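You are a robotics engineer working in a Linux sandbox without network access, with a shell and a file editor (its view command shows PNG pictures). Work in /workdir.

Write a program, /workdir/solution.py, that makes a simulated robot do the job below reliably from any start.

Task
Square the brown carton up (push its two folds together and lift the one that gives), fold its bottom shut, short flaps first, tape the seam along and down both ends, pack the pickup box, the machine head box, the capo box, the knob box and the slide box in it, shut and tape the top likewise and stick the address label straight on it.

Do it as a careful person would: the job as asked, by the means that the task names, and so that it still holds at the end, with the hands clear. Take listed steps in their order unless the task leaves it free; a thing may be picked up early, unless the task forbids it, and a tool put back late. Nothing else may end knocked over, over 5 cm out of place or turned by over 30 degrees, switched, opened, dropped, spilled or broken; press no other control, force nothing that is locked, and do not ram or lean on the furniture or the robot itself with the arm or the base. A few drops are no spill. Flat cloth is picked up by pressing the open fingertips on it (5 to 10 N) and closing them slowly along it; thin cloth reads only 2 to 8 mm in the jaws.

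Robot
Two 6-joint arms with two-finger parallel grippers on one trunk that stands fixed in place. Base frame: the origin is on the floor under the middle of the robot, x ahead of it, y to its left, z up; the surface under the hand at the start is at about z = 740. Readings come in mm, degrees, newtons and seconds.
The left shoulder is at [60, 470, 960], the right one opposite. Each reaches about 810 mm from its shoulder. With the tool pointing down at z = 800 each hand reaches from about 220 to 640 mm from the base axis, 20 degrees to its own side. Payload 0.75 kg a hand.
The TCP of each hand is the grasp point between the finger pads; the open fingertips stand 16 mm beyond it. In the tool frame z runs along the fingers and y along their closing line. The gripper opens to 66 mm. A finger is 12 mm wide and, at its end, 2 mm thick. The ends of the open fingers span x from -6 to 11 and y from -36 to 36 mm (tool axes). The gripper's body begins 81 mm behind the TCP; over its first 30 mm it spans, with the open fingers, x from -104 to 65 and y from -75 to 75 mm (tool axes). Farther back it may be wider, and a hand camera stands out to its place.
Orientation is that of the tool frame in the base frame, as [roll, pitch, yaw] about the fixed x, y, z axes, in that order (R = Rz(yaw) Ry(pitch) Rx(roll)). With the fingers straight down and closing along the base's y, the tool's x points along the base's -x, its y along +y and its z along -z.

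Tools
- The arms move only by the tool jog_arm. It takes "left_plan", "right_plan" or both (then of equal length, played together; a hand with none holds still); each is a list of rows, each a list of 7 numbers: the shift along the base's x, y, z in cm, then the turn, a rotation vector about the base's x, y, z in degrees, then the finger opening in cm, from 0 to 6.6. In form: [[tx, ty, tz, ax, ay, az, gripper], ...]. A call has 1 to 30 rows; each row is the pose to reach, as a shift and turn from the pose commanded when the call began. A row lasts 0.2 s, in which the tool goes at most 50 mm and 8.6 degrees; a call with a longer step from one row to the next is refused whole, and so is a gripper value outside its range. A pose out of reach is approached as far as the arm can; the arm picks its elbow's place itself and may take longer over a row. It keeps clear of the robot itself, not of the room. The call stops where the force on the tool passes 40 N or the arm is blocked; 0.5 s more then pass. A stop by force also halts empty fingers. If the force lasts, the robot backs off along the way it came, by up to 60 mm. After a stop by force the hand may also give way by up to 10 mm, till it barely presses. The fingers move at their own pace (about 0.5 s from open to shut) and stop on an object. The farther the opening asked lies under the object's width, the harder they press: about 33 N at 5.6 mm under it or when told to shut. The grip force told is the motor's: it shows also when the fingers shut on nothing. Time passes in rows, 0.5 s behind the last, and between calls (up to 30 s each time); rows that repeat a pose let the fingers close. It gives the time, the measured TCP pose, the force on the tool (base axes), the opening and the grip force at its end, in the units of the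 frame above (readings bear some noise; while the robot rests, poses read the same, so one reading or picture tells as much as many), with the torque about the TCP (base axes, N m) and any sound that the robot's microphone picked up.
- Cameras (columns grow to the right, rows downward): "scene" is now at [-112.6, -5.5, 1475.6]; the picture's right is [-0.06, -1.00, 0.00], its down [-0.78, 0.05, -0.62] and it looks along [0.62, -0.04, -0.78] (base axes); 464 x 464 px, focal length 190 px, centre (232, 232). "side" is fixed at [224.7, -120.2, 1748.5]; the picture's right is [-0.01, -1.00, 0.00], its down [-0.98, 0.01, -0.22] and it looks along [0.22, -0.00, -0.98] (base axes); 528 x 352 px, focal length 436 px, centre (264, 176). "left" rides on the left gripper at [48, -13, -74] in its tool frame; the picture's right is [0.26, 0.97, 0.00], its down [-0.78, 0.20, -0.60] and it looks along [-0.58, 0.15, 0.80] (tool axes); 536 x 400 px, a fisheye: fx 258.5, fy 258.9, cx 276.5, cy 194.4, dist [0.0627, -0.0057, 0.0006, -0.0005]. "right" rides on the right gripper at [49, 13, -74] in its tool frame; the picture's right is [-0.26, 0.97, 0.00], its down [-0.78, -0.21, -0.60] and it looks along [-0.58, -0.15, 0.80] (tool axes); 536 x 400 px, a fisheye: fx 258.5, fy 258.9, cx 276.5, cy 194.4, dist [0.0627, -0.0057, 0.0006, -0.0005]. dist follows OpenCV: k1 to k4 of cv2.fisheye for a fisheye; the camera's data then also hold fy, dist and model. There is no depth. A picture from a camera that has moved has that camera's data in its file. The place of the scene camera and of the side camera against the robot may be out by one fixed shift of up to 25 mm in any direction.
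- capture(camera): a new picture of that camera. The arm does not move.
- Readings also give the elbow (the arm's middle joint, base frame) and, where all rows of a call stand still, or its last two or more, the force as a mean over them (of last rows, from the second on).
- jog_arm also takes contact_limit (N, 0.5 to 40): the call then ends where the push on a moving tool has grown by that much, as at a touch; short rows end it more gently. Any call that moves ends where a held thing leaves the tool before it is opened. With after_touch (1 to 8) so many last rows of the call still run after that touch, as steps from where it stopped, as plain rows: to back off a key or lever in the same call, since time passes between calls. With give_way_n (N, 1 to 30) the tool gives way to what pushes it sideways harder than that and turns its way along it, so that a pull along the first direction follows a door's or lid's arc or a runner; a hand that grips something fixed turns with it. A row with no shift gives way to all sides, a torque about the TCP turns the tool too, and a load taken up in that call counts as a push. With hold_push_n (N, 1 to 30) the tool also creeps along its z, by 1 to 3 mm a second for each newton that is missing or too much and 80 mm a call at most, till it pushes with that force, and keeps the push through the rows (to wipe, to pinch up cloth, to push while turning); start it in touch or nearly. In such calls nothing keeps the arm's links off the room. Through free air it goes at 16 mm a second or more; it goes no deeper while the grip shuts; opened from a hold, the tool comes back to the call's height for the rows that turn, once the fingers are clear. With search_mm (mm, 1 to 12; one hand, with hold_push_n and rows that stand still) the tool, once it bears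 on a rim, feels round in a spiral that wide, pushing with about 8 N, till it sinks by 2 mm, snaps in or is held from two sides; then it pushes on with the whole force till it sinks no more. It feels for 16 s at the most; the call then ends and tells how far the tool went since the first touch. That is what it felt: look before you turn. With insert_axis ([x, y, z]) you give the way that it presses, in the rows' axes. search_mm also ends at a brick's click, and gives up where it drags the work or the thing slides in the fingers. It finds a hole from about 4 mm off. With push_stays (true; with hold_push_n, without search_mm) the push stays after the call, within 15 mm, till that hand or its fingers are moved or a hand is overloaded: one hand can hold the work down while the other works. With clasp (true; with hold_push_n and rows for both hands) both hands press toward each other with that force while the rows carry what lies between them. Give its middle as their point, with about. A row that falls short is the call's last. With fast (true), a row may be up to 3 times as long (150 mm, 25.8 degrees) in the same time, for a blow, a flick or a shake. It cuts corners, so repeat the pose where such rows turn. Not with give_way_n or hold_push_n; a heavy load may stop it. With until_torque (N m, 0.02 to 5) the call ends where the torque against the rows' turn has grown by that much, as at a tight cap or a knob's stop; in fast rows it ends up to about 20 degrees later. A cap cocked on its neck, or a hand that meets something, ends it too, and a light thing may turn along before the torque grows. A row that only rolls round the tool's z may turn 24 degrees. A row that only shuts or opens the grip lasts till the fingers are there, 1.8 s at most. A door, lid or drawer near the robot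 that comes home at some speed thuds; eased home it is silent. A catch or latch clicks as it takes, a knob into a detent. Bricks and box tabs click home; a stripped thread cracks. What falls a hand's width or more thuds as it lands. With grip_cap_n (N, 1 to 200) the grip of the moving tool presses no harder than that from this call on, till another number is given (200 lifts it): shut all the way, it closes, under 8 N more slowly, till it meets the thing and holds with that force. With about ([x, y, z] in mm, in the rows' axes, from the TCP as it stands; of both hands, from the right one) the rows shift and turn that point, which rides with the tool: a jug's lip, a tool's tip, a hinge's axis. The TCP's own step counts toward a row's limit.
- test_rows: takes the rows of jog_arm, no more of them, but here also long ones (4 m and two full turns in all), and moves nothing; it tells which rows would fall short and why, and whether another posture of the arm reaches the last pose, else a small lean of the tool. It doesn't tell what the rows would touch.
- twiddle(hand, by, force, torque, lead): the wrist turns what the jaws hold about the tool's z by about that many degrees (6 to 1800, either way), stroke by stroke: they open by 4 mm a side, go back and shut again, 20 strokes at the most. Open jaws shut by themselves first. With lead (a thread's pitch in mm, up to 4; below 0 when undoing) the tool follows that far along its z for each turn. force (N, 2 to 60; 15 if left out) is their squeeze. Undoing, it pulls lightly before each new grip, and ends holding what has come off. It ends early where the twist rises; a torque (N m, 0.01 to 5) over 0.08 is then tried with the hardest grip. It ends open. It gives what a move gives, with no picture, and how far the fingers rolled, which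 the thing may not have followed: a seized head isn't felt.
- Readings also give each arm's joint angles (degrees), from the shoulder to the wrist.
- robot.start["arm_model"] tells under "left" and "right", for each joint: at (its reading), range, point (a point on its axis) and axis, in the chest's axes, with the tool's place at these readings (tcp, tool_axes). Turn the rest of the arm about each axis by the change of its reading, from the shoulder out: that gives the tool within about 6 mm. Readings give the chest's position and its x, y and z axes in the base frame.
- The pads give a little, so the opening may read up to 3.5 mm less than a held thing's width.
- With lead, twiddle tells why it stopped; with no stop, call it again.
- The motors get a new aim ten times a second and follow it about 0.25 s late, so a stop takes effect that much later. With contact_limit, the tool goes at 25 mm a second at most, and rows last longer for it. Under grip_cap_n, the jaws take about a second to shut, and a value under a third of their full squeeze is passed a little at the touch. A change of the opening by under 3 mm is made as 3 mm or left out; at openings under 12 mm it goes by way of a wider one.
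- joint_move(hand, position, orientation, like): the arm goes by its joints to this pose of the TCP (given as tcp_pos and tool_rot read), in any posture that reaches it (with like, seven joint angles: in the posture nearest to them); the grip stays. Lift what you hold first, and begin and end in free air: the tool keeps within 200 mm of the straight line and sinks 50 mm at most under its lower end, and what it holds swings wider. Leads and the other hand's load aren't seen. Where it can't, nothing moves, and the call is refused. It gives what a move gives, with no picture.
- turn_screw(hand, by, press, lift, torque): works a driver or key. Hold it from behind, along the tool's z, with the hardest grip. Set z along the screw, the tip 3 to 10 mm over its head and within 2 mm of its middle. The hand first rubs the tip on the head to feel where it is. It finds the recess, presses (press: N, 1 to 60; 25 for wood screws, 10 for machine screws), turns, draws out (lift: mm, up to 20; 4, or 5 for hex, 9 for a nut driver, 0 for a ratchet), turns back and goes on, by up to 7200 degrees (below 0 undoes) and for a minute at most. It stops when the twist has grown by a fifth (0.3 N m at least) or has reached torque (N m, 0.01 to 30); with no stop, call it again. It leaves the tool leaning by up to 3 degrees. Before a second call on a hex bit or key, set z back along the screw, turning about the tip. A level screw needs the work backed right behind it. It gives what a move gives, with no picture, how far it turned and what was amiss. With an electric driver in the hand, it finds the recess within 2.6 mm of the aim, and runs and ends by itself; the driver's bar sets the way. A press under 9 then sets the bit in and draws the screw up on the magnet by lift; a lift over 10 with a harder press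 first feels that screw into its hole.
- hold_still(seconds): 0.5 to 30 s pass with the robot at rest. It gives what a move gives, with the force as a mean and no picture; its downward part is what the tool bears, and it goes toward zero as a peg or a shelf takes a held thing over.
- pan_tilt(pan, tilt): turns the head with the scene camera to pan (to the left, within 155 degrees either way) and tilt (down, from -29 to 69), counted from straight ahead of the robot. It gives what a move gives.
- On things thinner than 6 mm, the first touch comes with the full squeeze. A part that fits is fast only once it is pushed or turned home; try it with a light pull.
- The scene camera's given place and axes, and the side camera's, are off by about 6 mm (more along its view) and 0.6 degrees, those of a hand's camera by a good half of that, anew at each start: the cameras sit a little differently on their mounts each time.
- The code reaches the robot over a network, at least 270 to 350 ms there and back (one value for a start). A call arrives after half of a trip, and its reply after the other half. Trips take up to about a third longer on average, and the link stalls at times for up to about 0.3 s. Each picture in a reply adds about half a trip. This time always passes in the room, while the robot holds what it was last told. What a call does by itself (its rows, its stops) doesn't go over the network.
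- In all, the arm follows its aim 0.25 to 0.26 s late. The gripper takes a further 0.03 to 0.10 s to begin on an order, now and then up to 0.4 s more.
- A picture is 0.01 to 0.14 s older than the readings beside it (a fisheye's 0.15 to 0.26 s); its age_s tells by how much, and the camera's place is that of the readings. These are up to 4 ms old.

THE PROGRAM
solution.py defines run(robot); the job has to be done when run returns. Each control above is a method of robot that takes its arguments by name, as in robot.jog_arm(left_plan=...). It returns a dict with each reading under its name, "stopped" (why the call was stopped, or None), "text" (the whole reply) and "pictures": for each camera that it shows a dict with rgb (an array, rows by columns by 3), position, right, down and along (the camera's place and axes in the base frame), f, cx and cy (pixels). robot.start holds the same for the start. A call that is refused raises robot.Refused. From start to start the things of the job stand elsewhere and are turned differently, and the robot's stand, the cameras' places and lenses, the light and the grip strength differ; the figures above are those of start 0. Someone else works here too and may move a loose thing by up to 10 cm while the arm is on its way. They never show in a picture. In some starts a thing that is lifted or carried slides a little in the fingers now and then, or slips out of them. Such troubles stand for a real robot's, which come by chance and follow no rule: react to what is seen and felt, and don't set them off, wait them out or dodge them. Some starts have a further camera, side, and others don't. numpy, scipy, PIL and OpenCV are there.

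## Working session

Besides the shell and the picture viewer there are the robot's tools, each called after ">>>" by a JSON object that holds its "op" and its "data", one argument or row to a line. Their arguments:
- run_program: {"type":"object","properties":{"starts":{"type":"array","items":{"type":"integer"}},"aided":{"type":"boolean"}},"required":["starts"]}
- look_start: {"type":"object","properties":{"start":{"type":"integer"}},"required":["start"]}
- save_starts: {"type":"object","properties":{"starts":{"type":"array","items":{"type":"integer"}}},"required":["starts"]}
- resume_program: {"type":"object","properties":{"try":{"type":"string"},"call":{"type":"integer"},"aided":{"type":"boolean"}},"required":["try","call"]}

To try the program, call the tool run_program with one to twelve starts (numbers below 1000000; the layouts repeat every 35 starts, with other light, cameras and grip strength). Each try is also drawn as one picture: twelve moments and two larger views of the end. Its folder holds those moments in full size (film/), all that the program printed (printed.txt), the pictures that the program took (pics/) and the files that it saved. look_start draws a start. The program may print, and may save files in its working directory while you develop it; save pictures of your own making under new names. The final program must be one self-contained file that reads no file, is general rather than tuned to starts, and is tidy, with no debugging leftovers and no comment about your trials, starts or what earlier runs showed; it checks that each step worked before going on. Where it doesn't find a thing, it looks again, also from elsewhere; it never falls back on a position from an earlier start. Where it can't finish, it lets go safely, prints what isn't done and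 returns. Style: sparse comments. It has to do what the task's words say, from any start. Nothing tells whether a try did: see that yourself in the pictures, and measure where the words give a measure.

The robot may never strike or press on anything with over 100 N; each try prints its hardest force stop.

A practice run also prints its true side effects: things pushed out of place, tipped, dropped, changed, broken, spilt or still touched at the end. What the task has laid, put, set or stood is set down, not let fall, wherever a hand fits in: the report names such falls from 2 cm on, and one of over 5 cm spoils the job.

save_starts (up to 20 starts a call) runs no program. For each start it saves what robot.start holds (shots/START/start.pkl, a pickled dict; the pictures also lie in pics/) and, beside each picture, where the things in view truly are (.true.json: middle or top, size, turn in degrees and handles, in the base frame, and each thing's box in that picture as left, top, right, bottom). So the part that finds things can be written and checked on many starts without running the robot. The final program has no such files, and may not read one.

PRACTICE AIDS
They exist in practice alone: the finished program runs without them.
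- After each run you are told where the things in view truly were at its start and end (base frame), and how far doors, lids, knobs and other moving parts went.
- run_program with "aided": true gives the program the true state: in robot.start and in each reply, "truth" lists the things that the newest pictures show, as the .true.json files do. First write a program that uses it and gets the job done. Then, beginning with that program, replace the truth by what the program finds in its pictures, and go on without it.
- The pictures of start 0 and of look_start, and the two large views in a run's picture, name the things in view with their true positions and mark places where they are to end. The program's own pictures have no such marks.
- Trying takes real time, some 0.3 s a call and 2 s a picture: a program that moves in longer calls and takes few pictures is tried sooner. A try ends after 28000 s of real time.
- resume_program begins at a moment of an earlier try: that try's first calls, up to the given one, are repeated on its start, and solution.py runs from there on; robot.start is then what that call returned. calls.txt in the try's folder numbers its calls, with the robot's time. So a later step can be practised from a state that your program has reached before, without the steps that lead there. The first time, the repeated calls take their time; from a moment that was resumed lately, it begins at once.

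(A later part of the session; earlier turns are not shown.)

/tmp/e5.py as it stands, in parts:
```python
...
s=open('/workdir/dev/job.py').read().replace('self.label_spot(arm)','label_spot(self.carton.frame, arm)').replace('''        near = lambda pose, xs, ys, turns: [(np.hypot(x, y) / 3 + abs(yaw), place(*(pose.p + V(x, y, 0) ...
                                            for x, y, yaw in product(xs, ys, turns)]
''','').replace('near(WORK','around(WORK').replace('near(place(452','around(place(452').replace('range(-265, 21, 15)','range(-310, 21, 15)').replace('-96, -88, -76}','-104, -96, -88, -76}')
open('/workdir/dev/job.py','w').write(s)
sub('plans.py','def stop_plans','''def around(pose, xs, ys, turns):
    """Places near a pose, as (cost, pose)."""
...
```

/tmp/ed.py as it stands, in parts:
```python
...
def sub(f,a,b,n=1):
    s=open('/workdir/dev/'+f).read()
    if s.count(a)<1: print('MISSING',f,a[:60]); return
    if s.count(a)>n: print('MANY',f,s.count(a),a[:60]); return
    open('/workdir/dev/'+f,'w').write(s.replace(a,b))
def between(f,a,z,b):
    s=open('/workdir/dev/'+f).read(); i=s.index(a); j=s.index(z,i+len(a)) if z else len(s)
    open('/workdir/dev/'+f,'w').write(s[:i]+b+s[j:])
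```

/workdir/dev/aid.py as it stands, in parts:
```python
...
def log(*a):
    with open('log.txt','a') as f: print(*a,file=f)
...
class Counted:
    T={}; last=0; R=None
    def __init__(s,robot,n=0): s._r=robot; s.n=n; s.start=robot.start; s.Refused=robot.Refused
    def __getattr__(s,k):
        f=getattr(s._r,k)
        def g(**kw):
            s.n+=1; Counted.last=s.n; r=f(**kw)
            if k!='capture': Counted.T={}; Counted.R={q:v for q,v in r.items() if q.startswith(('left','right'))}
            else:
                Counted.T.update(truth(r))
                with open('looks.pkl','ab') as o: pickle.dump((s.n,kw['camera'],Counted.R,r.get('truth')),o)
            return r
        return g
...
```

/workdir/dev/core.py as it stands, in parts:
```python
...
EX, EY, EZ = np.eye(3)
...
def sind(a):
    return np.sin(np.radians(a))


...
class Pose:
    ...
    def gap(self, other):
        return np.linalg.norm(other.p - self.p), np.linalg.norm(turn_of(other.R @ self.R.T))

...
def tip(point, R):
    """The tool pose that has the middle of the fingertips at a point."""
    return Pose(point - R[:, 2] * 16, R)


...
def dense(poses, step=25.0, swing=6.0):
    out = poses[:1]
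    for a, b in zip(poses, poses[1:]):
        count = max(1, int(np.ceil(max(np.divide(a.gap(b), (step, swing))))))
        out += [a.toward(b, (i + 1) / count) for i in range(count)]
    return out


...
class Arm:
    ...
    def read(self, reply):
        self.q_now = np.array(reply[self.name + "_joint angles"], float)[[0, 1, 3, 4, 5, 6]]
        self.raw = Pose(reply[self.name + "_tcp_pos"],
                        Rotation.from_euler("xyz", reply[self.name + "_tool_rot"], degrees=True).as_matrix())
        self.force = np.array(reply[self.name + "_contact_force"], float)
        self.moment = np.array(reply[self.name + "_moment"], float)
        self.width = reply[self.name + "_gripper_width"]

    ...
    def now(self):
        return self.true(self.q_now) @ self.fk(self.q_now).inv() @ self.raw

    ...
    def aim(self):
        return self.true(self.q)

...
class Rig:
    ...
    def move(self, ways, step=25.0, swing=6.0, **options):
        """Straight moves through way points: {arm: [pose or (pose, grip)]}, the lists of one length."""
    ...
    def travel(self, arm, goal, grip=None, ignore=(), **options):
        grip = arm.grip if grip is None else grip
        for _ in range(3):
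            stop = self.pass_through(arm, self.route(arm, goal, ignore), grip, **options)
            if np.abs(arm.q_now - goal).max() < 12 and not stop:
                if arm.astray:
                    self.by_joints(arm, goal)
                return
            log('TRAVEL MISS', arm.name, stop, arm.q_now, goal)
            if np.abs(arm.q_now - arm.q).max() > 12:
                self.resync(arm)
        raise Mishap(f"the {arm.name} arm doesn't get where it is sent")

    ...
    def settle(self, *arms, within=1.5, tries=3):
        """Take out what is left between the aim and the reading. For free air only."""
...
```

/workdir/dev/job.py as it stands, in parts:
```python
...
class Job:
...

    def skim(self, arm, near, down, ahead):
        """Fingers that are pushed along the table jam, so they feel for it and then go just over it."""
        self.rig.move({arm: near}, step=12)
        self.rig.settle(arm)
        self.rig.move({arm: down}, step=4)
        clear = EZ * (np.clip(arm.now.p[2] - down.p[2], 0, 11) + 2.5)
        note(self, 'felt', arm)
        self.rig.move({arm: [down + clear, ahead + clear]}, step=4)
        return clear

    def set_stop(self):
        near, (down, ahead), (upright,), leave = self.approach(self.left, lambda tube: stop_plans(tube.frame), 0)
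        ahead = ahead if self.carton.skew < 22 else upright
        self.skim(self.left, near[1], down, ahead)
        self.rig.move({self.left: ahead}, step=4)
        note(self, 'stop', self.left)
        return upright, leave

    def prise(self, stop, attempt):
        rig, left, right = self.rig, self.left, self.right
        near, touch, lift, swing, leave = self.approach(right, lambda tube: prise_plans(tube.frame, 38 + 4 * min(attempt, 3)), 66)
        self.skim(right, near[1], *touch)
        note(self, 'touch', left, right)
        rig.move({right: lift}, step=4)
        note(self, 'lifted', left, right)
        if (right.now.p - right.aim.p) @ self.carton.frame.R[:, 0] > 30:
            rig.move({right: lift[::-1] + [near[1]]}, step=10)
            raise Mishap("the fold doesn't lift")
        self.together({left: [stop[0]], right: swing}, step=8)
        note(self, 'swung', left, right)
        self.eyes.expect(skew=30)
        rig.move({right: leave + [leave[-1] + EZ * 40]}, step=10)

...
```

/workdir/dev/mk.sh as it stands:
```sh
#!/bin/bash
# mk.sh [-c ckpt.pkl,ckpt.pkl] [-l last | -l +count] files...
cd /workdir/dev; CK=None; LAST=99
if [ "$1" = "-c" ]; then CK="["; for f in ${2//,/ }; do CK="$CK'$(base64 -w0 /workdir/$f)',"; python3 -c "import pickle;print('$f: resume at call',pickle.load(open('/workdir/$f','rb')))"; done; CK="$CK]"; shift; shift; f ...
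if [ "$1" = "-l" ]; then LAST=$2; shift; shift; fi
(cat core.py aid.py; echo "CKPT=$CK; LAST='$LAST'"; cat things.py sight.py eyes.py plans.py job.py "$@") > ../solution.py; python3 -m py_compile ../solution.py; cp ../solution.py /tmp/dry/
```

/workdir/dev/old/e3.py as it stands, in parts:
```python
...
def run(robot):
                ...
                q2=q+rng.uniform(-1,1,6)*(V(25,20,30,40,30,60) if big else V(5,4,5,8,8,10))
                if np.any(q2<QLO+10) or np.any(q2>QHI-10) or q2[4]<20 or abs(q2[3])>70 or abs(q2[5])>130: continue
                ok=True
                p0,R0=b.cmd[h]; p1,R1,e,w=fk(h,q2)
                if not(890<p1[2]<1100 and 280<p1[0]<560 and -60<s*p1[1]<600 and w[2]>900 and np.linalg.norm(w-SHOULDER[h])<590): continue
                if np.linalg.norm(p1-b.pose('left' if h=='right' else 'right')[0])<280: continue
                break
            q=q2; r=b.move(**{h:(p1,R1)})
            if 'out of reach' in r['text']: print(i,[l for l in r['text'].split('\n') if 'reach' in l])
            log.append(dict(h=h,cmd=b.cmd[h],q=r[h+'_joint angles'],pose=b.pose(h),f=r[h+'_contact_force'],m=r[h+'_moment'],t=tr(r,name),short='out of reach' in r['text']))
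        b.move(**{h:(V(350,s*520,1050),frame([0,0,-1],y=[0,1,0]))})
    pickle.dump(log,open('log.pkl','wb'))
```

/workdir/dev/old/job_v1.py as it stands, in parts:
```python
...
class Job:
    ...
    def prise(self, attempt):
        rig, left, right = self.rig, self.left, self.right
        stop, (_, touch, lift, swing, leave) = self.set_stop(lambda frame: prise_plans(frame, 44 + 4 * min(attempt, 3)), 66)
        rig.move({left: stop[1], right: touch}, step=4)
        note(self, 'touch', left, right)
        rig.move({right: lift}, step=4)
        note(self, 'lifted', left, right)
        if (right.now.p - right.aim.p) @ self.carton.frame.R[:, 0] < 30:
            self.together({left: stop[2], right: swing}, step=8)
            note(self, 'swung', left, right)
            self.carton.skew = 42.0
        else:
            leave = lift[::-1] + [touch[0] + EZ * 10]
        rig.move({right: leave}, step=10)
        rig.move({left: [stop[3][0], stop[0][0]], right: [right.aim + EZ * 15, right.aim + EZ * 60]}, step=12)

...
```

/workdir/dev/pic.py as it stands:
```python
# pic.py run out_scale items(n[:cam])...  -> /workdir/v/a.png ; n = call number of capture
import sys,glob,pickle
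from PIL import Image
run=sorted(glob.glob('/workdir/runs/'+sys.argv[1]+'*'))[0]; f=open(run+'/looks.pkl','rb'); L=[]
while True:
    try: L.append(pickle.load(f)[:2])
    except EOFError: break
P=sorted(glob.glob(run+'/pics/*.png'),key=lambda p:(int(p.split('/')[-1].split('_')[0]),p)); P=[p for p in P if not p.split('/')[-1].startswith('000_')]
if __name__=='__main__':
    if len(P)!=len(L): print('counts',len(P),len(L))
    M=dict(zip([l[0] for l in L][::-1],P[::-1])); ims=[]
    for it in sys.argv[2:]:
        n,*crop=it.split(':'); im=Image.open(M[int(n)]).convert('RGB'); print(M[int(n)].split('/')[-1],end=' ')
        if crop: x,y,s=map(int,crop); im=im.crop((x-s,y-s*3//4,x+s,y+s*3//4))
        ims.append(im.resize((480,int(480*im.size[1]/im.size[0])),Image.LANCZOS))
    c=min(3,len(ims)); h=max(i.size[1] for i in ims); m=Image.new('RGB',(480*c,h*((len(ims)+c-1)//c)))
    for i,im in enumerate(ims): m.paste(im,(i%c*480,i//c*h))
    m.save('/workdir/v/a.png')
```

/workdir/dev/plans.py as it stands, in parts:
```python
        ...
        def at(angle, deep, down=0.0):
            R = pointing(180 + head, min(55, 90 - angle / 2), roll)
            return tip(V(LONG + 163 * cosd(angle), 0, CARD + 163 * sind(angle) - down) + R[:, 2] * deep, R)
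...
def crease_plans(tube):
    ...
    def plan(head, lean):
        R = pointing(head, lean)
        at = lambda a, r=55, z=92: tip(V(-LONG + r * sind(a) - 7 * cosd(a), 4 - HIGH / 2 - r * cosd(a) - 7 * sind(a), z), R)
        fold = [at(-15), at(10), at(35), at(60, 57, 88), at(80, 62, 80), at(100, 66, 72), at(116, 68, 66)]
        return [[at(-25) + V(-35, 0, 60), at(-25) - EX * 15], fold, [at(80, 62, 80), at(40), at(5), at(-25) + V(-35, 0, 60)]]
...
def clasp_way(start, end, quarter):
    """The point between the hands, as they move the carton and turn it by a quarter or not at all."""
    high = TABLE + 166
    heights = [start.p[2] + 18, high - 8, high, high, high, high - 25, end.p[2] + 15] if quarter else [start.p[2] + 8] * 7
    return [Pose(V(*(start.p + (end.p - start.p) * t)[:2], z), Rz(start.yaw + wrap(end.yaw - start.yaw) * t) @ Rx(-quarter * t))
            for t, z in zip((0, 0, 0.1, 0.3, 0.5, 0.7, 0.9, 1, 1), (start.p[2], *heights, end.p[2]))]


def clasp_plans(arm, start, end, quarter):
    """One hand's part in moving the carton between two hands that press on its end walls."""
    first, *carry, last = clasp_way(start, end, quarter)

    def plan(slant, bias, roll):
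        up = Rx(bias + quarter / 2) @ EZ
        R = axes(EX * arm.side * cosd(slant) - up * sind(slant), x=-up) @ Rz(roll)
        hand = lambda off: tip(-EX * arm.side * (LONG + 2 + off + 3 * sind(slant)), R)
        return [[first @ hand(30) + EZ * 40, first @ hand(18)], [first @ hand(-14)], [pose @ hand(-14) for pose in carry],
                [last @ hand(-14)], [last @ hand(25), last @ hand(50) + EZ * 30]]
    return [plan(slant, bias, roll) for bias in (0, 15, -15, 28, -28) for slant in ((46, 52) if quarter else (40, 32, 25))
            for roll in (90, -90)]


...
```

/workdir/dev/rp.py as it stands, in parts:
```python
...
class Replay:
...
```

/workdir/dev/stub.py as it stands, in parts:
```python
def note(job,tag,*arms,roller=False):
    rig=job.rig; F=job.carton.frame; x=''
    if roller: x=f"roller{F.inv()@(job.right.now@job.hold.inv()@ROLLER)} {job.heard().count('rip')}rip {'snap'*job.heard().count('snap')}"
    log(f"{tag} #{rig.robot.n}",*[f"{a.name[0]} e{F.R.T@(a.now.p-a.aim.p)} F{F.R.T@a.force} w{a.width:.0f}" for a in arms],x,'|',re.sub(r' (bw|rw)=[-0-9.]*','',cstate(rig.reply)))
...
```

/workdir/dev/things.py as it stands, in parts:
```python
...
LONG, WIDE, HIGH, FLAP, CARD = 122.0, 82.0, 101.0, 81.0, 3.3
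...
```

```bash
cd /workdir; cat > /tmp/f <<'E'
#!/bin/bash
grep -vE "see (pickup|machine|capo|knob|slide)|begin aim|alt|in the way" | cut -c1-${1:-215} | sed -E 's/ (btf|ltf|ftf|rtf|rbf|fbf|bbf|lbf)=-?0(\.[01])?\b//g; s/  +/ /g; s/ 740\. ?\]/]/; s/ tilt0//'
E
chmod +x /tmp/f; cat runs/083_start3/log.txt | /tmp/f | grep -v "^begin" | sed -n '2,12p'; cat runs/083_start3/log.txt | /tmp/f | tail -24;  cat runs/084_start13/log.txt | /tmp/f | head -16
```

```text
 see carton #249 223/50 [ 414.8 -201.8] -90 L skew 2(None) flaps [0. 0. 0. 0.]([None, -0.0, None, 0.0]) err[ 4.8 -0.8] 0.3
 see carton #258 211/43 [ 414.9 -201.8] -90 L skew 2(2.0) flaps [ 0. 0. 0. -0.]([0.0, None, 0.1, 0.0]) err[ 4.9 -0.8] 0.3
felt #262 l e[1.4 1.8 6.4] F[-8.4 -5.9 9.8] w0 | C[411, -201, 742] yaw-90 lw=2 
stop #264 l e[ 3.6 -0.2 8.4] F[-5.6 -2.9 8.4] w0 | C[412, -209, 742] yaw-90 lw=2 
 see carton #269 181/26 [ 416.3 -210.9] -90 L skew 2(2.0) flaps [ 0. 0. 0. -0.]([0.0, -0.0, 0.1, None]) err[ 4.3 -0.9] 0.1
felt #272 r e[0.5 0.6 5.8] F[-2.2 -8.5 16.7] w66 | C[412, -211, 742] yaw-90 lw=2 
touch #273 l e[4.4 1.7 8.3] F[-6.8 -2.9 7.5] w0 r e[10.7 0.7 0.4] F[12.1 4.4 -4. ] w66 | C[413, -210, 742] yaw-90 lw=2 
lifted #275 l e[3.7 3.7 8.3] F[-3.7 -0.8 6.8] w0 r e[-0. -1.9 -0.7] F[ 0.3 4. -3.1] w66 | C[414, -210, 742] yaw-90 lw=2 
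swung #276 l e[ 1.8 -0.1 5.1] F[ 3.5 2.6 -1.9] w0 r e[ 0.3 -0.7 -0.7] F[ 1.1 4.3 -1.7] w66 | C[414, -210, 742] yaw-90 lw=2 
 see carton #284 196/10 [ 418.9 -211.1] -91 L skew 2(2.0) flaps [ 0. 0. 0. -0.]([0.0, None, 0.1, None]) err[ 4.9 -1.1] -0.6
MISHAP the carton has fallen flat
 see carton #606 180/6 [ 425.7 -210.5] -98 L skew 2(2.0) flaps [-0. 0. 0. -0.]([0.0, 0.0, 0.1, None]) err[ 6. -1.1] -0.5
begin approach right 0.0 [0] 3 [ -34.1 27.3 116.6 47.5 71.6 -144.3]
felt #609 r e[1.7 0.4 5.7] F[ 1.3 -8.6 21. ] w66 | C[421, -210, 742] yaw-97 lw=2 
touch #610 l e[1.6 4.5 6.3] F[-9.3 -5.7 8.4] w0 r e[ 9.7 2.2 -0.4] F[11.2 2.1 -1.9] w66 | C[422, -209, 742] yaw-98 lw=2 
lifted #612 l e[-15.6 22.7 6.2] F[-14.8 0.2 10. ] w0 r e[3.7 0.7 0.2] F[ 4.6 1.9 -2.9] w66 | C[435, -194, 743] yaw-102 lw=36.9 
swung #613 l e[-9. 11.9 5.2] F[ 0.4 7.1 -0.2] w0 r e[2. 4.2 5.6] F[2.5 2.2 1.9] w66 | C[426, -197, 743] yaw-100 tilt1 lw=83.1 
begin approach right 1.5 [0] 6 [-33.5 18.4 115.9 49.9 82.6 -47.7]
 see carton #619 196/11 [ 425.2 -203.2] -99 L skew 24(23.7) flaps [-0. 0. 0. -0.]([0.0, None, 0.1, None]) err[ 4.7 -0.3] 0.1
begin approach right 0.1 [0] 6 [-34.5 19.1 119. 50.7 79.9 -50.4]
arc #623 l e[-5.2 7.5 9.6] F[-3.9 1.7 -4.1] w0 r e[2.8 3.8 7.5] F[ 6.3 -2. 5.7] w46 | C[424, -203, 744] yaw-99 tilt1 lw=91.7 
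cradled #626 l e[-6.2 8.3 9.5] F[-3.2 0.5 -2.8] w0 r e[-2.8 4.8 15.1] F[ 4.1 -2.2 19.5] w47 | C[425, -203, 742] yaw-99 lw=90.8 
begin approach left 2.4 [0] 9 [ 66.5 25.8 115.2 32.8 -32.3 -22. ]
 see carton #637 159/14 [ 429.7 -204.3] -99 L skew 91(91.1) flaps [-1. 1. -5. -1.]([0.0, 0.0, 0.1, 0.1]) err[ 5.3 -1.4] 0.4
begin approach left 1.8 [0] 9 [ 66.3 26.2 114.5 33.2 -32. -22.5]
firm #639 r e[-4.8 5.1 17.4] F[ 1.2 -3.1 23.4] w48 | C[425, -203, 742] yaw-99 lw=91.1 
 c3 #643 l e[-1.6 1.3 -1.7] F[-6.2 -0.8 3. ] w0 r e[-4.5 5.3 17.2] F[ 2. -2.9 26.6] w48 | C[425, -203, 742] yaw-99 lbf=6.7 lw=91 
 c4 #644 l e[-3.9 0.1 -4.9] F[-9.4 -4.2 2. ] w0 r e[-4.1 5.3 17.2] F[ 2.4 -2.9 28.2] w48 | C[425, -203, 742] yaw-99 lbf=29.1 lw=90.9 
 c5 #645 l e[ 0.4 -3.3 -4.1] F[-7.2 -5.4 1.4] w0 r e[-4. 5.3 17.2] F[ 1.5 -3. 25.9] w48 | C[425, -203, 742] yaw-99 lbf=54.1 lw=90.9 
 c6 #646 l e[ 2.1 -5.6 -2.4] F[-6.1 -5.8 2.7] w0 r e[-4. 5.4 17.2] F[ 1.6 -2.1 25. ] w48 | C[425, -203, 742] yaw-99 lbf=72.2 lw=90.9 
 c7 #647 l e[ 3. -7.1 -3.1] F[-5.2 -6.5 2.3] w0 r e[-3. 6. 17.] F[ 0.5 -3.4 26.4] w48 | C[428, -202, 742] yaw-100 lbf=86.9 lw=90.1 
 c8 #648 l e[ 4.7 -7.1 -1.3] F[ -7.8 -10.1 3.4] w0 r e[-1.2 8. 17.5] F[ 6.4 0. 24.3] w47 | C[439, -201, 742] yaw-104 bbf=2.5 lbf=91.4 lw=88.2 
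pic 652
creased #652 l e[ 4.7 -7.1 -1.3] F[ -7.8 -10.1 3.4] w0 r e[-1.2 8. 17.5] F[ 6.4 0. 24.3] w47 | C[439, -201, 742] yaw-104 bbf=2.5 lbf=91.4 lw=88.2 
STOP stopped in row 5 (right hand): the held thing left the tool; the commanded pose is now the measured one []
===== 6 turn it on its side t 1111.1 call 583
 see carton #587 163/5 [ 372.9 -180.2 922. ] -60 S skew 88(88.0) flaps [90. 91. 88. 83.]([89.7, 89.7, 89.9, 90.0]) err[-5.5 -0.7] -0.0
begin clasp left 6.6 [10] 20 [ 79. 28.2 92.3 -60.3 39.3 -46.3]
begin clasp right 2.2 [12] 20 [ -9.8 27.1 121.6 93.2 76. -136. ]
pic 596
clasp1 #596 l e[-5.7 -0.6 -1.5] F[-21.1 2. 5.9] w0 r e[18. 3.6 1.5] F[14.6 2.8 0.6] w0 | C[312, -224, 872] yaw-59 tilt90 bbf=90 fbf=89.9 lbf=89.7.9 lw=88 rbf=89.7 
clasp2 #597 l e[-17.4 -17.6 -13.2] F[-11.9 -1.3 5.9] w0 r e[7. 0.1 0.2] F[ 1.9 -4.8 1.6] w0 | C[449, -162, 908] yaw-61 tilt177 bbf=89.9 fbf=89.9 lbf=89.7.9 lw=88 rbf=89.7 
pic 600
clasp3 #600 l e[-15.1 -19.5 -0.2] F[-16.4 -2.7 13.6] w0 r e[ 9.1 -0.2 1.3] F[8. 1. 3.2] w0 | C[446, -166, 907] yaw-61 tilt178 bbf=89.9 fbf=89.9 lbf=89.7.9 lw=88 rbf=89.7 
pic 603
eased #603 l e[-12.2 -10.7 -2.1] F[5.7 4.1 4.5] w0 r e[1.3 3. 2.8] F[ 2.1 4.4 -3. ] w0 | C[425, -163, 905] yaw-62 tilt180 bbf=89.9 fbf=89.8 lbf=89.7.9 lw=88 rbf=89.7 
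pic 606
let go #606 l e[-16.1 -17. -10.5] F[ 4.8 0.8 -3.8] w0 r e[0.7 0.9 2.1] F[-1.3 0.9 -2.7] w0 | C[386, -117, 916] yaw-67 tilt175 bbf=89.9 fbf=89.8.8 lbf=89.7.9 lw=88 
 see carton #612 81/45 [319.4 51.8 922. ] -43 S skew 85(88.0) flaps [91. 81. 91. 93.]([89.7, 89.7, 89.8, 89.8]) err[-69.5 -57.8] -0.6
begin clasp left 2.4 [2] 30 [ 88.3 -10.8 152. 75.1 -40.5 -139.2]
begin clasp right 1.8 [6] 30 [ 28.9 46.4 57.4 55.7 84.6 -33. ]
```

```bash
cd /workdir; python3 dev/pic.py 084_start13 595 599 602 605 596:270:270:90 600:270:270:90; cat > /tmp/a.py <<'E'
exec(open('/workdir/dev/rp.py').read())
R=Replay('084_start13')
for n in (595,599,602,605): print(n,R.L[n][1]['left_joint angles'],R.L[n][1]['left_gripper_width'])
E
python3 /tmp/a.py
```

```text
counts 45 44
646_left.png 650_left.png 653_left.png 656_left.png 647_scene.png 651_scene.png 595 [77.5, 38.7, 0.0, 81.7, -58.2, 39.0, -51.4] 0.0
599 [42.9, 59.8, 0.0, 61.4, 73.1, 65.9, -132.9] 0.0
602 [43.3, 59.8, 0.0, 62.1, 72.3, 69.0, -131.0] 0.0
605 [41.2, 44.3, 0.0, 89.6, 77.0, 64.7, -144.4] 0.0
```

View /workdir/v/a.png

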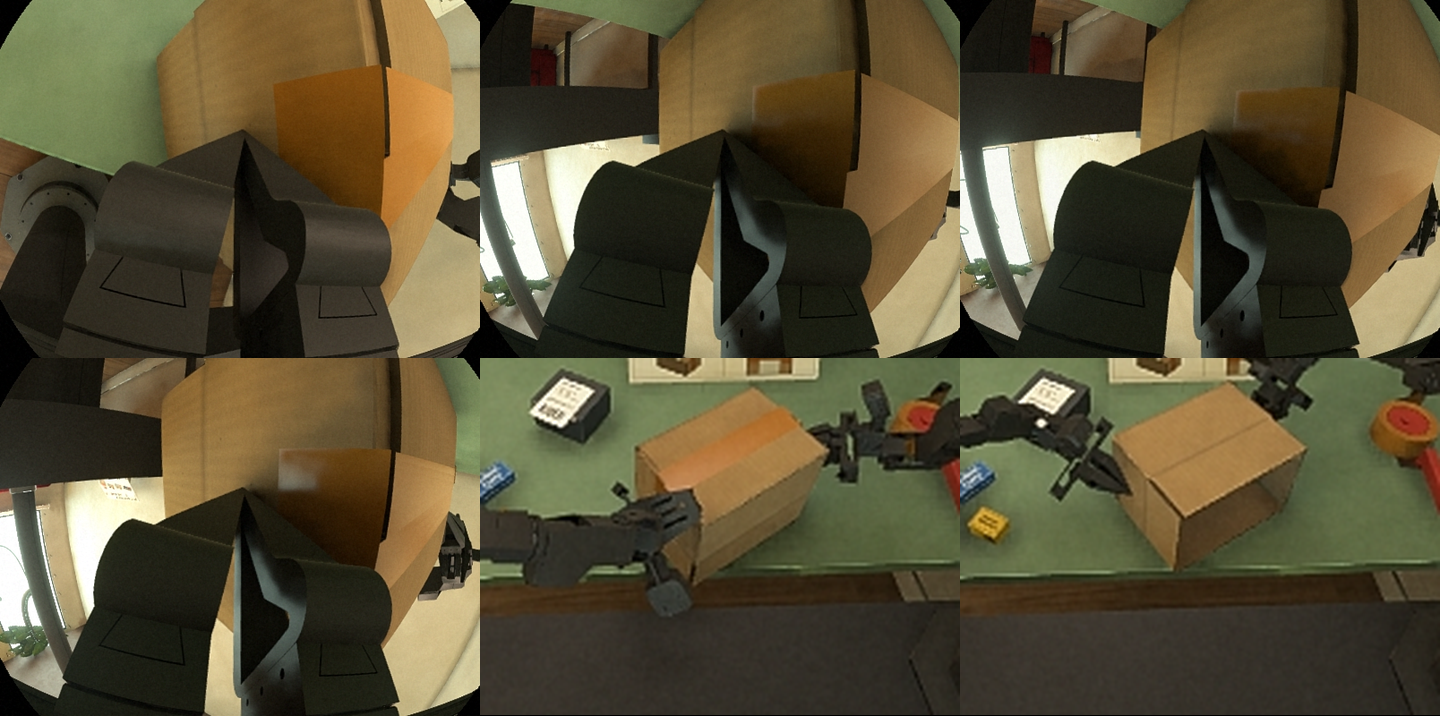

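```bash
cd /workdir; cat > /tmp/e.py <<'E'
exec(open('/tmp/ed.py').read())
sub('aid.py',"""            if k!='capture': Counted.T={};""","""            for l in r['text'].split('\\n'):
                key=re.sub(r'[-0-9.]+','',l)
                if key not in Counted.LINES and 'truly' not in l:
                    Counted.LINES.add(key)
                    if s.n>s.first+12: log('TEXT',s.n,l[:300])
            if k!='capture': Counted.T={};""")
sub('aid.py',"T={}; last=0; R=None","T={}; last=0; R=None; LINES=set(); first=0")
sub('aid.py',"""    return o
def cal20""","""    Counted.first=robot.n
    return o
def cal20""")
sub('plans.py',"""        hand = lambda off: tip(-EX * arm.side * (LONG + 2 + off + 3 * sind(slant)), R)
""","""        hand = lambda off: tip(aside - EX * arm.side * (LONG + 2 + off + 3 * sind(slant)), R)
""")
sub('plans.py',"""    first, *carry, last = clasp_way(start, end, quarter)
""","""    first, *carry, last = clasp_way(start, end, quarter)
    # The cut end of the tape is on the left wall, and sticks to a finger that lies on it.
    aside = -EY * 32 * (arm.side > 0 and quarter > 0)
""")
sub('plans.py',"at(100, 66, 72), at(116, 68, 66)]","at(105, 66, 70)]")
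between('job.py','    def skim(self','    def set_stop','''    def skim(self, arm, near, down, ahead, height):
        """Fingers that are pressed along the table jam, so they feel for it and then go at a height over it."""
        self.rig.move({arm: near}, step=12)
        self.rig.settle(arm)
        self.rig.move({arm: down}, step=4)
        clear = EZ * (np.clip(arm.now.p[2] - down.p[2], 0, 11) + height)
        note(self, 'felt', arm)
        self.rig.move({arm: [down + clear, ahead + clear]}, step=4)
        return clear

''')
sub('job.py',"self.skim(self.left, near[1], down, ahead)","self.skim(self.left, near[1], down, ahead, 3)")
sub('job.py',"self.skim(right, near[1], *touch)","self.skim(right, near[1], *touch, (-2.5, -4.5, -1)[attempt % 3])")
sub('job.py',"38 + 4 * min(attempt, 3)","44 + 4 * min(attempt, 3)")
sub('core.py',"""                if arm.astray:
""","""                if arm.astray or arm.now.gap(arm.aim)[0] > 10:
                    log('RESYNC', arm.name, arm.astray, arm.now.p - arm.aim.p)
""")
E
python3 /tmp/e.py; dev/mk.sh -c runs/082_start2/ck_2.pkl,runs/082_start13/ck_6.pkl -l +2 stub.py
```

```text
runs/082_start2/ck_2.pkl: resume at call 153
runs/082_start13/ck_6.pkl: resume at call 583
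```

>>> {"op": "resume_program", "data": {
  "try": "082_start13",
  "call": 583,
  "aided": true
}}

```text
start 13: the program ran to its end; ended at 1210 s after 50 calls; force stops 0; side effects: none; picture: runs/085_start13/film.png
truly, at the start (base frame, mm): pickup box middle [351.0, 77.0, 759.0], turned -50.0 degrees; brown carton inside top [425.0, -235.0, 823.0], turned -80.0 degrees; machine head box middle [483.0, 89.0, 756.0], turned 179.0 degrees; capo box middle [464.0, 222.0, 753.0], turned -45.0 degrees; knob box middle [445.0, -37.0, 754.0], turned 57.0 degrees; slide box middle [669.0, -123.0, 756.0], turned -25.0 degrees; address label middle [609.0, 91.0, 815.0], turned -121.0 degrees; brown carton front bottom flap middle [379.0, -242.0, 742.0], turned to 0.0 degrees (shut 90.0, open 0.0); brown carton left bottom flap middle [376.0, -202.0, 748.0], turned to 0.0 degrees (shut 90.0, open 0.0); brown carton back bottom flap middle [406.0, -400.0, 751.0], turned to 0.0 degrees (shut 90.0, open 0.0); brown carton left wall middle [462.0, -187.0, 748.0], turned to 2.0 degrees (shut 90.0, open 0.0); brown carton back wall middle [496.0, -385.0, 751.0], turned to 178.0 degrees (shut 90.0, open 0.0); brown carton front top flap middle [559.0, -212.0, 742.0], turned to 0.0 degrees (shut 90.0, open 0.0); brown carton left top flap middle [548.0, -173.0, 748.0], turned to 0.0 degrees (shut 90.0, open 0.0); brown carton back top flap middle [586.0, -369.0, 751.0], turned to 0.0 degrees (shut 90.0, open 0.0); red tape gun middle [506.0, -615.0, 769.0], turned -9.0 degrees
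truly, at the end (base frame, mm): brown carton middle [446.0, -128.0, 793.0], turned -53.0 degrees; pickup box middle [382.0, 266.0, 759.0], turned -180.0 degrees; brown carton inside top [381.0, -177.0, 748.0], turned -53.0 degrees; machine head box middle [381.0, 352.0, 756.0], turned 179.0 degrees; capo box middle [464.0, 222.0, 753.0], turned -45.0 degrees; knob box middle [368.0, 176.0, 754.0], turned 59.0 degrees; slide box middle [488.0, 296.0, 756.0], turned -180.0 degrees; address label middle [609.0, 91.0, 815.0], turned -121.0 degrees; brown carton left top flap middle [309.0, -83.0, 880.0], turned to 0.9 degrees (shut 90.0, open 0.0); brown carton right top flap middle [455.0, -276.0, 880.0], turned to -0.0 degrees (shut 90.0, open 0.0); brown carton back top flap middle [319.0, -230.0, 884.0], turned to 1.0 degrees (shut 90.0, open 0.0); brown carton front top flap middle [445.0, -128.0, 884.0], turned to 0.2 degrees (shut 90.0, open 0.0); brown carton left wall middle [308.0, -82.0, 793.0], turned to 88.0 degrees (shut 90.0, open 0.0); brown carton right wall middle [456.0, -276.0, 793.0], turned to 88.0 degrees (shut 90.0, open 0.0); brown carton back wall middle [318.0, -231.0, 792.0], turned to 92.0 degrees (shut 90.0, open 0.0); red tape gun middle [510.0, -616.0, 769.0], turned -9.0 degrees
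truly, parts that move: brown carton front bottom flap turns from 90 (shut) to 0 (open) degrees: 0 at the start, 0 to 89.9 on the way, 89.8 at the end; brown carton left bottom flap turns from 90 (shut) to 0 (open) degrees: 0 at the start, 0 to 89.7 on the way, 89.7 at the end; brown carton back bottom flap turns from 90 (shut) to 0 (open) degrees: 0 at the start, 0 to 90 on the way, 89.8 at the end; brown carton left wall turns from 90 (shut) to 0 (open) degrees: 2 at the start, 2 to 88.1 on the way, 88 at the end; brown carton back wall turns from 90 (shut) to 0 (open) degrees: 178 at the start, 91.9 to 178 on the way, 92 at the end; brown carton front top flap turns from 90 (shut) to 0 (open) degrees: 0 at the start, -2 to 1 on the way, 0.2 at the end; brown carton left top flap turns from 90 (shut) to 0 (open) degrees: 0 at the start, 0 to 0.9 on the way, 0.9 at the end; brown carton back top flap turns from 90 (shut) to 0 (open) degrees: 0 at the start, 0 to 1.5 on the way, 1 at the end
```

>>> {"op": "resume_program", "data": {
  "try": "082_start2",
  "call": 153,
  "aided": true
}}

```text
start 2: the program ran to its end; ended at 486 s after 91 calls; force stops 0; side effects: none; picture: runs/086_start2/film.png
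truly, at the start (base frame, mm): brown carton middle [412.0, -52.0, 742.0], turned -85.0 degrees; pickup box middle [314.0, 264.0, 759.0], turned -20.0 degrees; brown carton inside top [368.0, -56.0, 823.0], turned -85.0 degrees; machine head box middle [439.0, 281.0, 756.0], turned 37.0 degrees; capo box middle [366.0, 119.0, 753.0], turned 6.0 degrees; knob box middle [666.0, 139.0, 754.0], turned -137.0 degrees; slide box middle [536.0, 142.0, 756.0], turned -150.0 degrees; address label middle [584.0, 273.0, 815.0], turned -98.0 degrees; brown carton front bottom flap middle [321.0, -60.0, 742.0], turned to 0.0 degrees (shut 90.0, open 0.0); brown carton left bottom flap middle [322.0, -19.0, 748.0], turned to 0.0 degrees (shut 90.0, open 0.0); brown carton back bottom flap middle [334.0, -219.0, 751.0], turned to 0.0 degrees (shut 90.0, open 0.0); brown carton left wall middle [409.0, -12.0, 748.0], turned to 2.0 degrees (shut 90.0, open 0.0); brown carton back wall middle [425.0, -212.0, 751.0], turned to 178.0 degrees (shut 90.0, open 0.0); label feeder middle [609.0, 269.0, 777.0], turned -98.0 degrees; brown carton front top flap middle [503.0, -45.0, 742.0], turned to 0.0 degrees (shut 90.0, open 0.0); brown carton left top flap middle [496.0, -5.0, 748.0], turned to 0.0 degrees (shut 90.0, open 0.0)
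truly, at the end (base frame, mm): brown carton middle [303.0, -222.0, 871.0], turned -51.0 degrees; pickup box middle [314.0, 264.0, 759.0], turned -20.0 degrees; brown carton inside top [367.0, -171.0, 916.0], turned -51.0 degrees; machine head box middle [412.0, 317.0, 756.0], turned 0.0 degrees; capo box middle [322.0, 359.0, 753.0], turned 30.0 degrees; knob box middle [610.0, 170.0, 754.0], turned -138.0 degrees; slide box middle [536.0, 142.0, 756.0], turned -150.0 degrees; address label middle [584.0, 273.0, 815.0], turned -98.0 degrees; brown carton right bottom flap middle [448.0, -273.0, 959.0], turned to 0.0 degrees (shut 90.0, open 0.0); brown carton front bottom flap middle [301.0, -224.0, 963.0], turned to -3.2 degrees (shut 90.0, open 0.0); brown carton left bottom flap middle [311.0, -107.0, 947.0], turned to 45.0 degrees (shut 90.0, open 0.0); brown carton right wall middle [448.0, -273.0, 871.0], turned to 83.6 degrees (shut 90.0, open 0.0); brown carton left wall middle [296.0, -83.0, 871.0], turned to 83.6 degrees (shut 90.0, open 0.0); brown carton back bottom flap middle [440.0, -134.0, 963.0], turned to 0.3 degrees (shut 90.0, open 0.0); red tape gun middle [414.0, -452.0, 769.0], turned 9.0 degrees; brown carton back wall middle [441.0, -134.0, 871.0], turned to 96.4 degrees (shut 90.0, open 0.0)
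truly, parts that move: brown carton front bottom flap turns from 90 (shut) to 0 (open) degrees: 0 at the start, -3.2 to 0.3 on the way, -3.2 at the end; brown carton left bottom flap turns from 90 (shut) to 0 (open) degrees: 0 at the start, 0 to 88.5 on the way, 45 at the end; brown carton back bottom flap turns from 90 (shut) to 0 (open) degrees: 0 at the start, -5.4 to 0.3 on the way, 0.3 at the end; brown carton left wall turns from 90 (shut) to 0 (open) degrees: 2 at the start, 2 to 91.9 on the way, 83.6 at the end; brown carton back wall turns from 90 (shut) to 0 (open) degrees: 178 at the start, 88.1 to 178 on the way, 96.4 at the end; brown carton front top flap turns from 90 (shut) to 0 (open) degrees: 0 at the start, 0 to 0.4 on the way, 0.4 at the end; brown carton left top flap turns from 90 (shut) to 0 (open) degrees: 0 at the start, 0 to 0 on the way, 0 at the end; brown carton back top flap turns from 90 (shut) to 0 (open) degrees: 0 at the start, 0 to 0.1 on the way, 0.1 at the end
```

```bash
cd /workdir; ls -d runs/08[5-9]*; cat runs/085_start13/log.txt | /tmp/f | head -24;  cat runs/086_start2/log.txt | /tmp/f | grep -v ^begin | head -30
```

```text
runs/085_start13
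runs/086_start2
===== 6 turn it on its side t 1111.1 call 583
 see carton #587 157/6 [ 373. -180.1 922. ] -60 S skew 88(88.0) flaps [90. 92. 88. 83.]([89.7, 89.7, 89.9, 90.0]) err[-5.5 -0.6] -0.1
begin clasp left 2.8 [10] 20 [ 82.7 29.9 89.3 -59.1 42.7 -45.5]
RESYNC left False [-1.2 -5.6 30.8]
begin clasp right 2.2 [12] 20 [ -9.8 27.1 121.8 93.3 76. -136. ]
clasp1 #592 l e[-4.4 -3.4 -2.1] F[-20.9 0.6 5.7] w0 r e[19.6 4.8 1.9] F[15.7 4.8 -0.5] w0 | C[314, -227, 872] yaw-58 tilt90 bbf=90 fbf=89.9 lbf=89.7.9 lw=88.1 rbf=89.7 
clasp2 #593 l e[-4.9 4. -3. ] F[-21. -0. 4.4] w0 r e[19.4 -2.8 0.6] F[ 9.8 -5.8 3. ] w0 | C[485, -161, 912] yaw-65 tilt156 bbf=89.9 fbf=89.9 lbf=89.7.9 lw=88.1 rbf=89.7 
clasp3 #594 l e[-2.2 6.2 11.8] F[-27.8 0.8 13.3] w0 r e[22. -1.9 1.7] F[15. -0.1 6.9] w0 | C[487, -163, 911] yaw-66 tilt156 bbf=89.9 fbf=89.9 lbf=89.7.9 lw=88.1 rbf=89.7 
eased #595 l e[-0.2 0.7 0.9] F[ 2.2 1.2 -4.2] w0 r e[1.4 1.8 1.2] F[ 0.2 2.1 -2.3] w0 | C[488, -163, 912] yaw-66 tilt156 bbf=89.9 fbf=89.8 lbf=89.7.9 lw=88.1 rbf=89.7 
let go #596 l e[-1.8 -0.2 -2.8] F[ 5.9 1.8 -2. ] w0 r e[1.6 0.6 3.6] F[-2.4 -3.5 -1.1] w0 | C[421, -126, 912] yaw-77 tilt170 bbf=89.9 fbf=89.8.9 lbf=89.7.9 lw=88.1 rbf=89.7 
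 see carton #602 123/31 [ 386.8 -143.3] -81 L skew 88(88.1) flaps [ 1. 7. -5. 16.]([0.9, -0.0, 1.0, None]) err[-5.8 -4.4] -0.1
CHECKPOINT 7 602
===== 7 stand it upright t 1146.4 call 602
 see carton #606 124/34 [ 386.7 -142.9] -81 L skew 88(88.1) flaps [ 2. 7. -6. 15.]([0.9, -0.0, 1.0, None]) err[-5.8 -4. ] -0.1
swerve [0 0 0] 0
begin swing right 13.9 [11] 16 [ 92.8 26.7 120.6 -69.4 88.7 56.1]
TEXT 611 left_mean force: [1.92, -1.11, -0.62]
TEXT 611 right_mean force: [-2.82, -1.82, 10.43]
upended #612 r e[ 3. 1. -2.8] F[-0.9 0.5 0.6] w2 | C[448, -126, 800] yaw-53 tilt92 bbf=89.8 btf=1 fbf=89.8 ftf=-2.9 lw=88 
 see carton #620 162/17 [ 373.3 -176. 842.6] -53 S skew 88(88.0) flaps [ 3. -2. 0. 0.]([0.9, -0.0, 1.0, 0.2]) err[-9.5 3.3] 0.2
RESYNC right False [ 55.5 -28.2 3.2]
CHECKPOINT 8 633
===== 2 square the carton up t 308.0 call 153
 see carton #157 254/3 [373.4 -46.7] -102 L skew 2(2.0) flaps [-0. 0. 0. 0.]([0.0, None, 0.1, None]) err[ 6.2 -5.3] -0.7
 see carton #163 239/1 [373.3 -46.6] -102 L skew 2(2.0) flaps [-0. 0. 0. 0.]([0.0, None, 0.1, 0.0]) err[ 6.1 -5.2] -0.6
felt #168 l e[ 1.1 -0.2 5. ] F[ -9.5 -13.6 15.8] w0 | C[367, -42, 742] yaw-101 lw=2 
stop #170 l e[-0.3 1.2 4.9] F[-9.1 -8.2 12.7] w0 | C[367, -46, 742] yaw-101 lw=2 
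TEXT 172 right joints allow a turn about the tool's z of: [140.0, -200.0]
 see carton #177 191/2 [373.1 -51.8] -102 L skew 2(2.0) flaps [-0. 0. 0. 0.]([0.0, 0.0, 0.1, None]) err[ 6.9 -5.4] -0.8
felt #181 r e[-1.1 -0.7 5.7] F[14.7 -6.2 30.5] w66 | C[367, -47, 742] yaw-101 lw=2 
touch #182 l e[-2.4 5.7 4.6] F[-9. -3.4 6.2] w0 r e[3.6 3.9 2.7] F[15.1 -1.1 11.7] w66 | C[368, -44, 742] yaw-103 lw=2 
lifted #184 l e[-15.2 16.5 5.1] F[-15.2 -0.6 13.3] w0 r e[-0.5 0.2 0.7] F[ 3.7 0.3 -2.7] w66 | C[383, -35, 745] yaw-102 tilt1.3 lw=38.7 
swung #185 l e[-8. 11. 4.2] F[-5.9 5.3 7.7] w0 r e[-0.9 -0.4 1.1] F[ 4.8 -2.3 1.7] w66 | C[379, -39, 743] yaw-101 tilt1 lw=85.3 
 see carton #191 232/7 [384.4 -43.] -102 L skew 25(25.2) flaps [-0. 0. 0. 0.]([0.0, 0.0, 0.3, None]) err[ 6.2 -5.6] -0.7
arc #198 l e[-7.7 10.3 3.7] F[-4. 5.3 5.3] w0 r e[-1. 3.3 6.8] F[ 8.4 -3.7 10.2] w45 | C[379, -39, 743] yaw-101 tilt1 lw=91.8 
cradled #202 l e[-7.6 10.3 3.7] F[-3.8 5.9 7.3] w0 r e[-6.4 3.6 17.5] F[-0.2 1.5 18.6] w46 | C[379, -39, 743] yaw-101 lw=91.7 
 see carton #209 132/16 [384.7 -44.3] -101 L skew 91(91.1) flaps [ 0. 2. -2. 0.]([0.0, 0.0, 0.3, 0.0]) err[ 6.5 -4.9] -0.2
firm #211 r e[-5.9 3.5 16.8] F[ 0.1 -1.2 21.5] w46 | C[379, -39, 742] yaw-101.3 lw=91 
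creased #213 l e[ 1. -4.7 -3.7] F[-4.6 -7.5 2. ] w0 r e[-4.3 5.8 17.3] F[ 2.1 1. 19.3] w46 | C[387, -38, 742] yaw-105.3 lbf=88.5 lw=89.3 
TEXT 215 stopped in row 4 (right hand): the held thing left the tool; the commanded pose is now the measured one
STOP stopped in row 4 (right hand): the held thing left the tool; the commanded pose is now the measured one []
 see carton #224 182/9 [393.7 -47.8] -106 L skew 84(84.1) flaps [47. 1. -3. -2.]([45.3, 0.0, -2.8, 0.1])
CHECKPOINT 3 224
===== 3 stand it bottom up t 444.6 call 224
 see carton #228 185/10 [393.8 -47.6] -106 L skew 84(84.1) flaps [48. 0. -3. -2.]([45.3, 0.0, -2.8, 0.1])
swerve [0 0 0] 0
TEXT 234 left_mean force: [1.21, -0.39, 0.16]
TEXT 234 right_mean force: [-0.16, 4.64, -0.98]
upended #236 r e[ 0.7 -1.3 5.1] F[-0.8 0.7 1.1] w2 | C[303, -220, 878] yaw-51 tilt88 bbf=-2 fbf=-3.2 lbf=45.1 lw=83.6 
 see carton #244 135/7 [ 376.8 -182.4 922. ] -52 S skew 84(83.6) flaps [52. 1. -3. 1.]([45.0, 0.0, -3.2, 0.3]) err[ 4.1 -4.4] -0.6
CHECKPOINT 4 244
```

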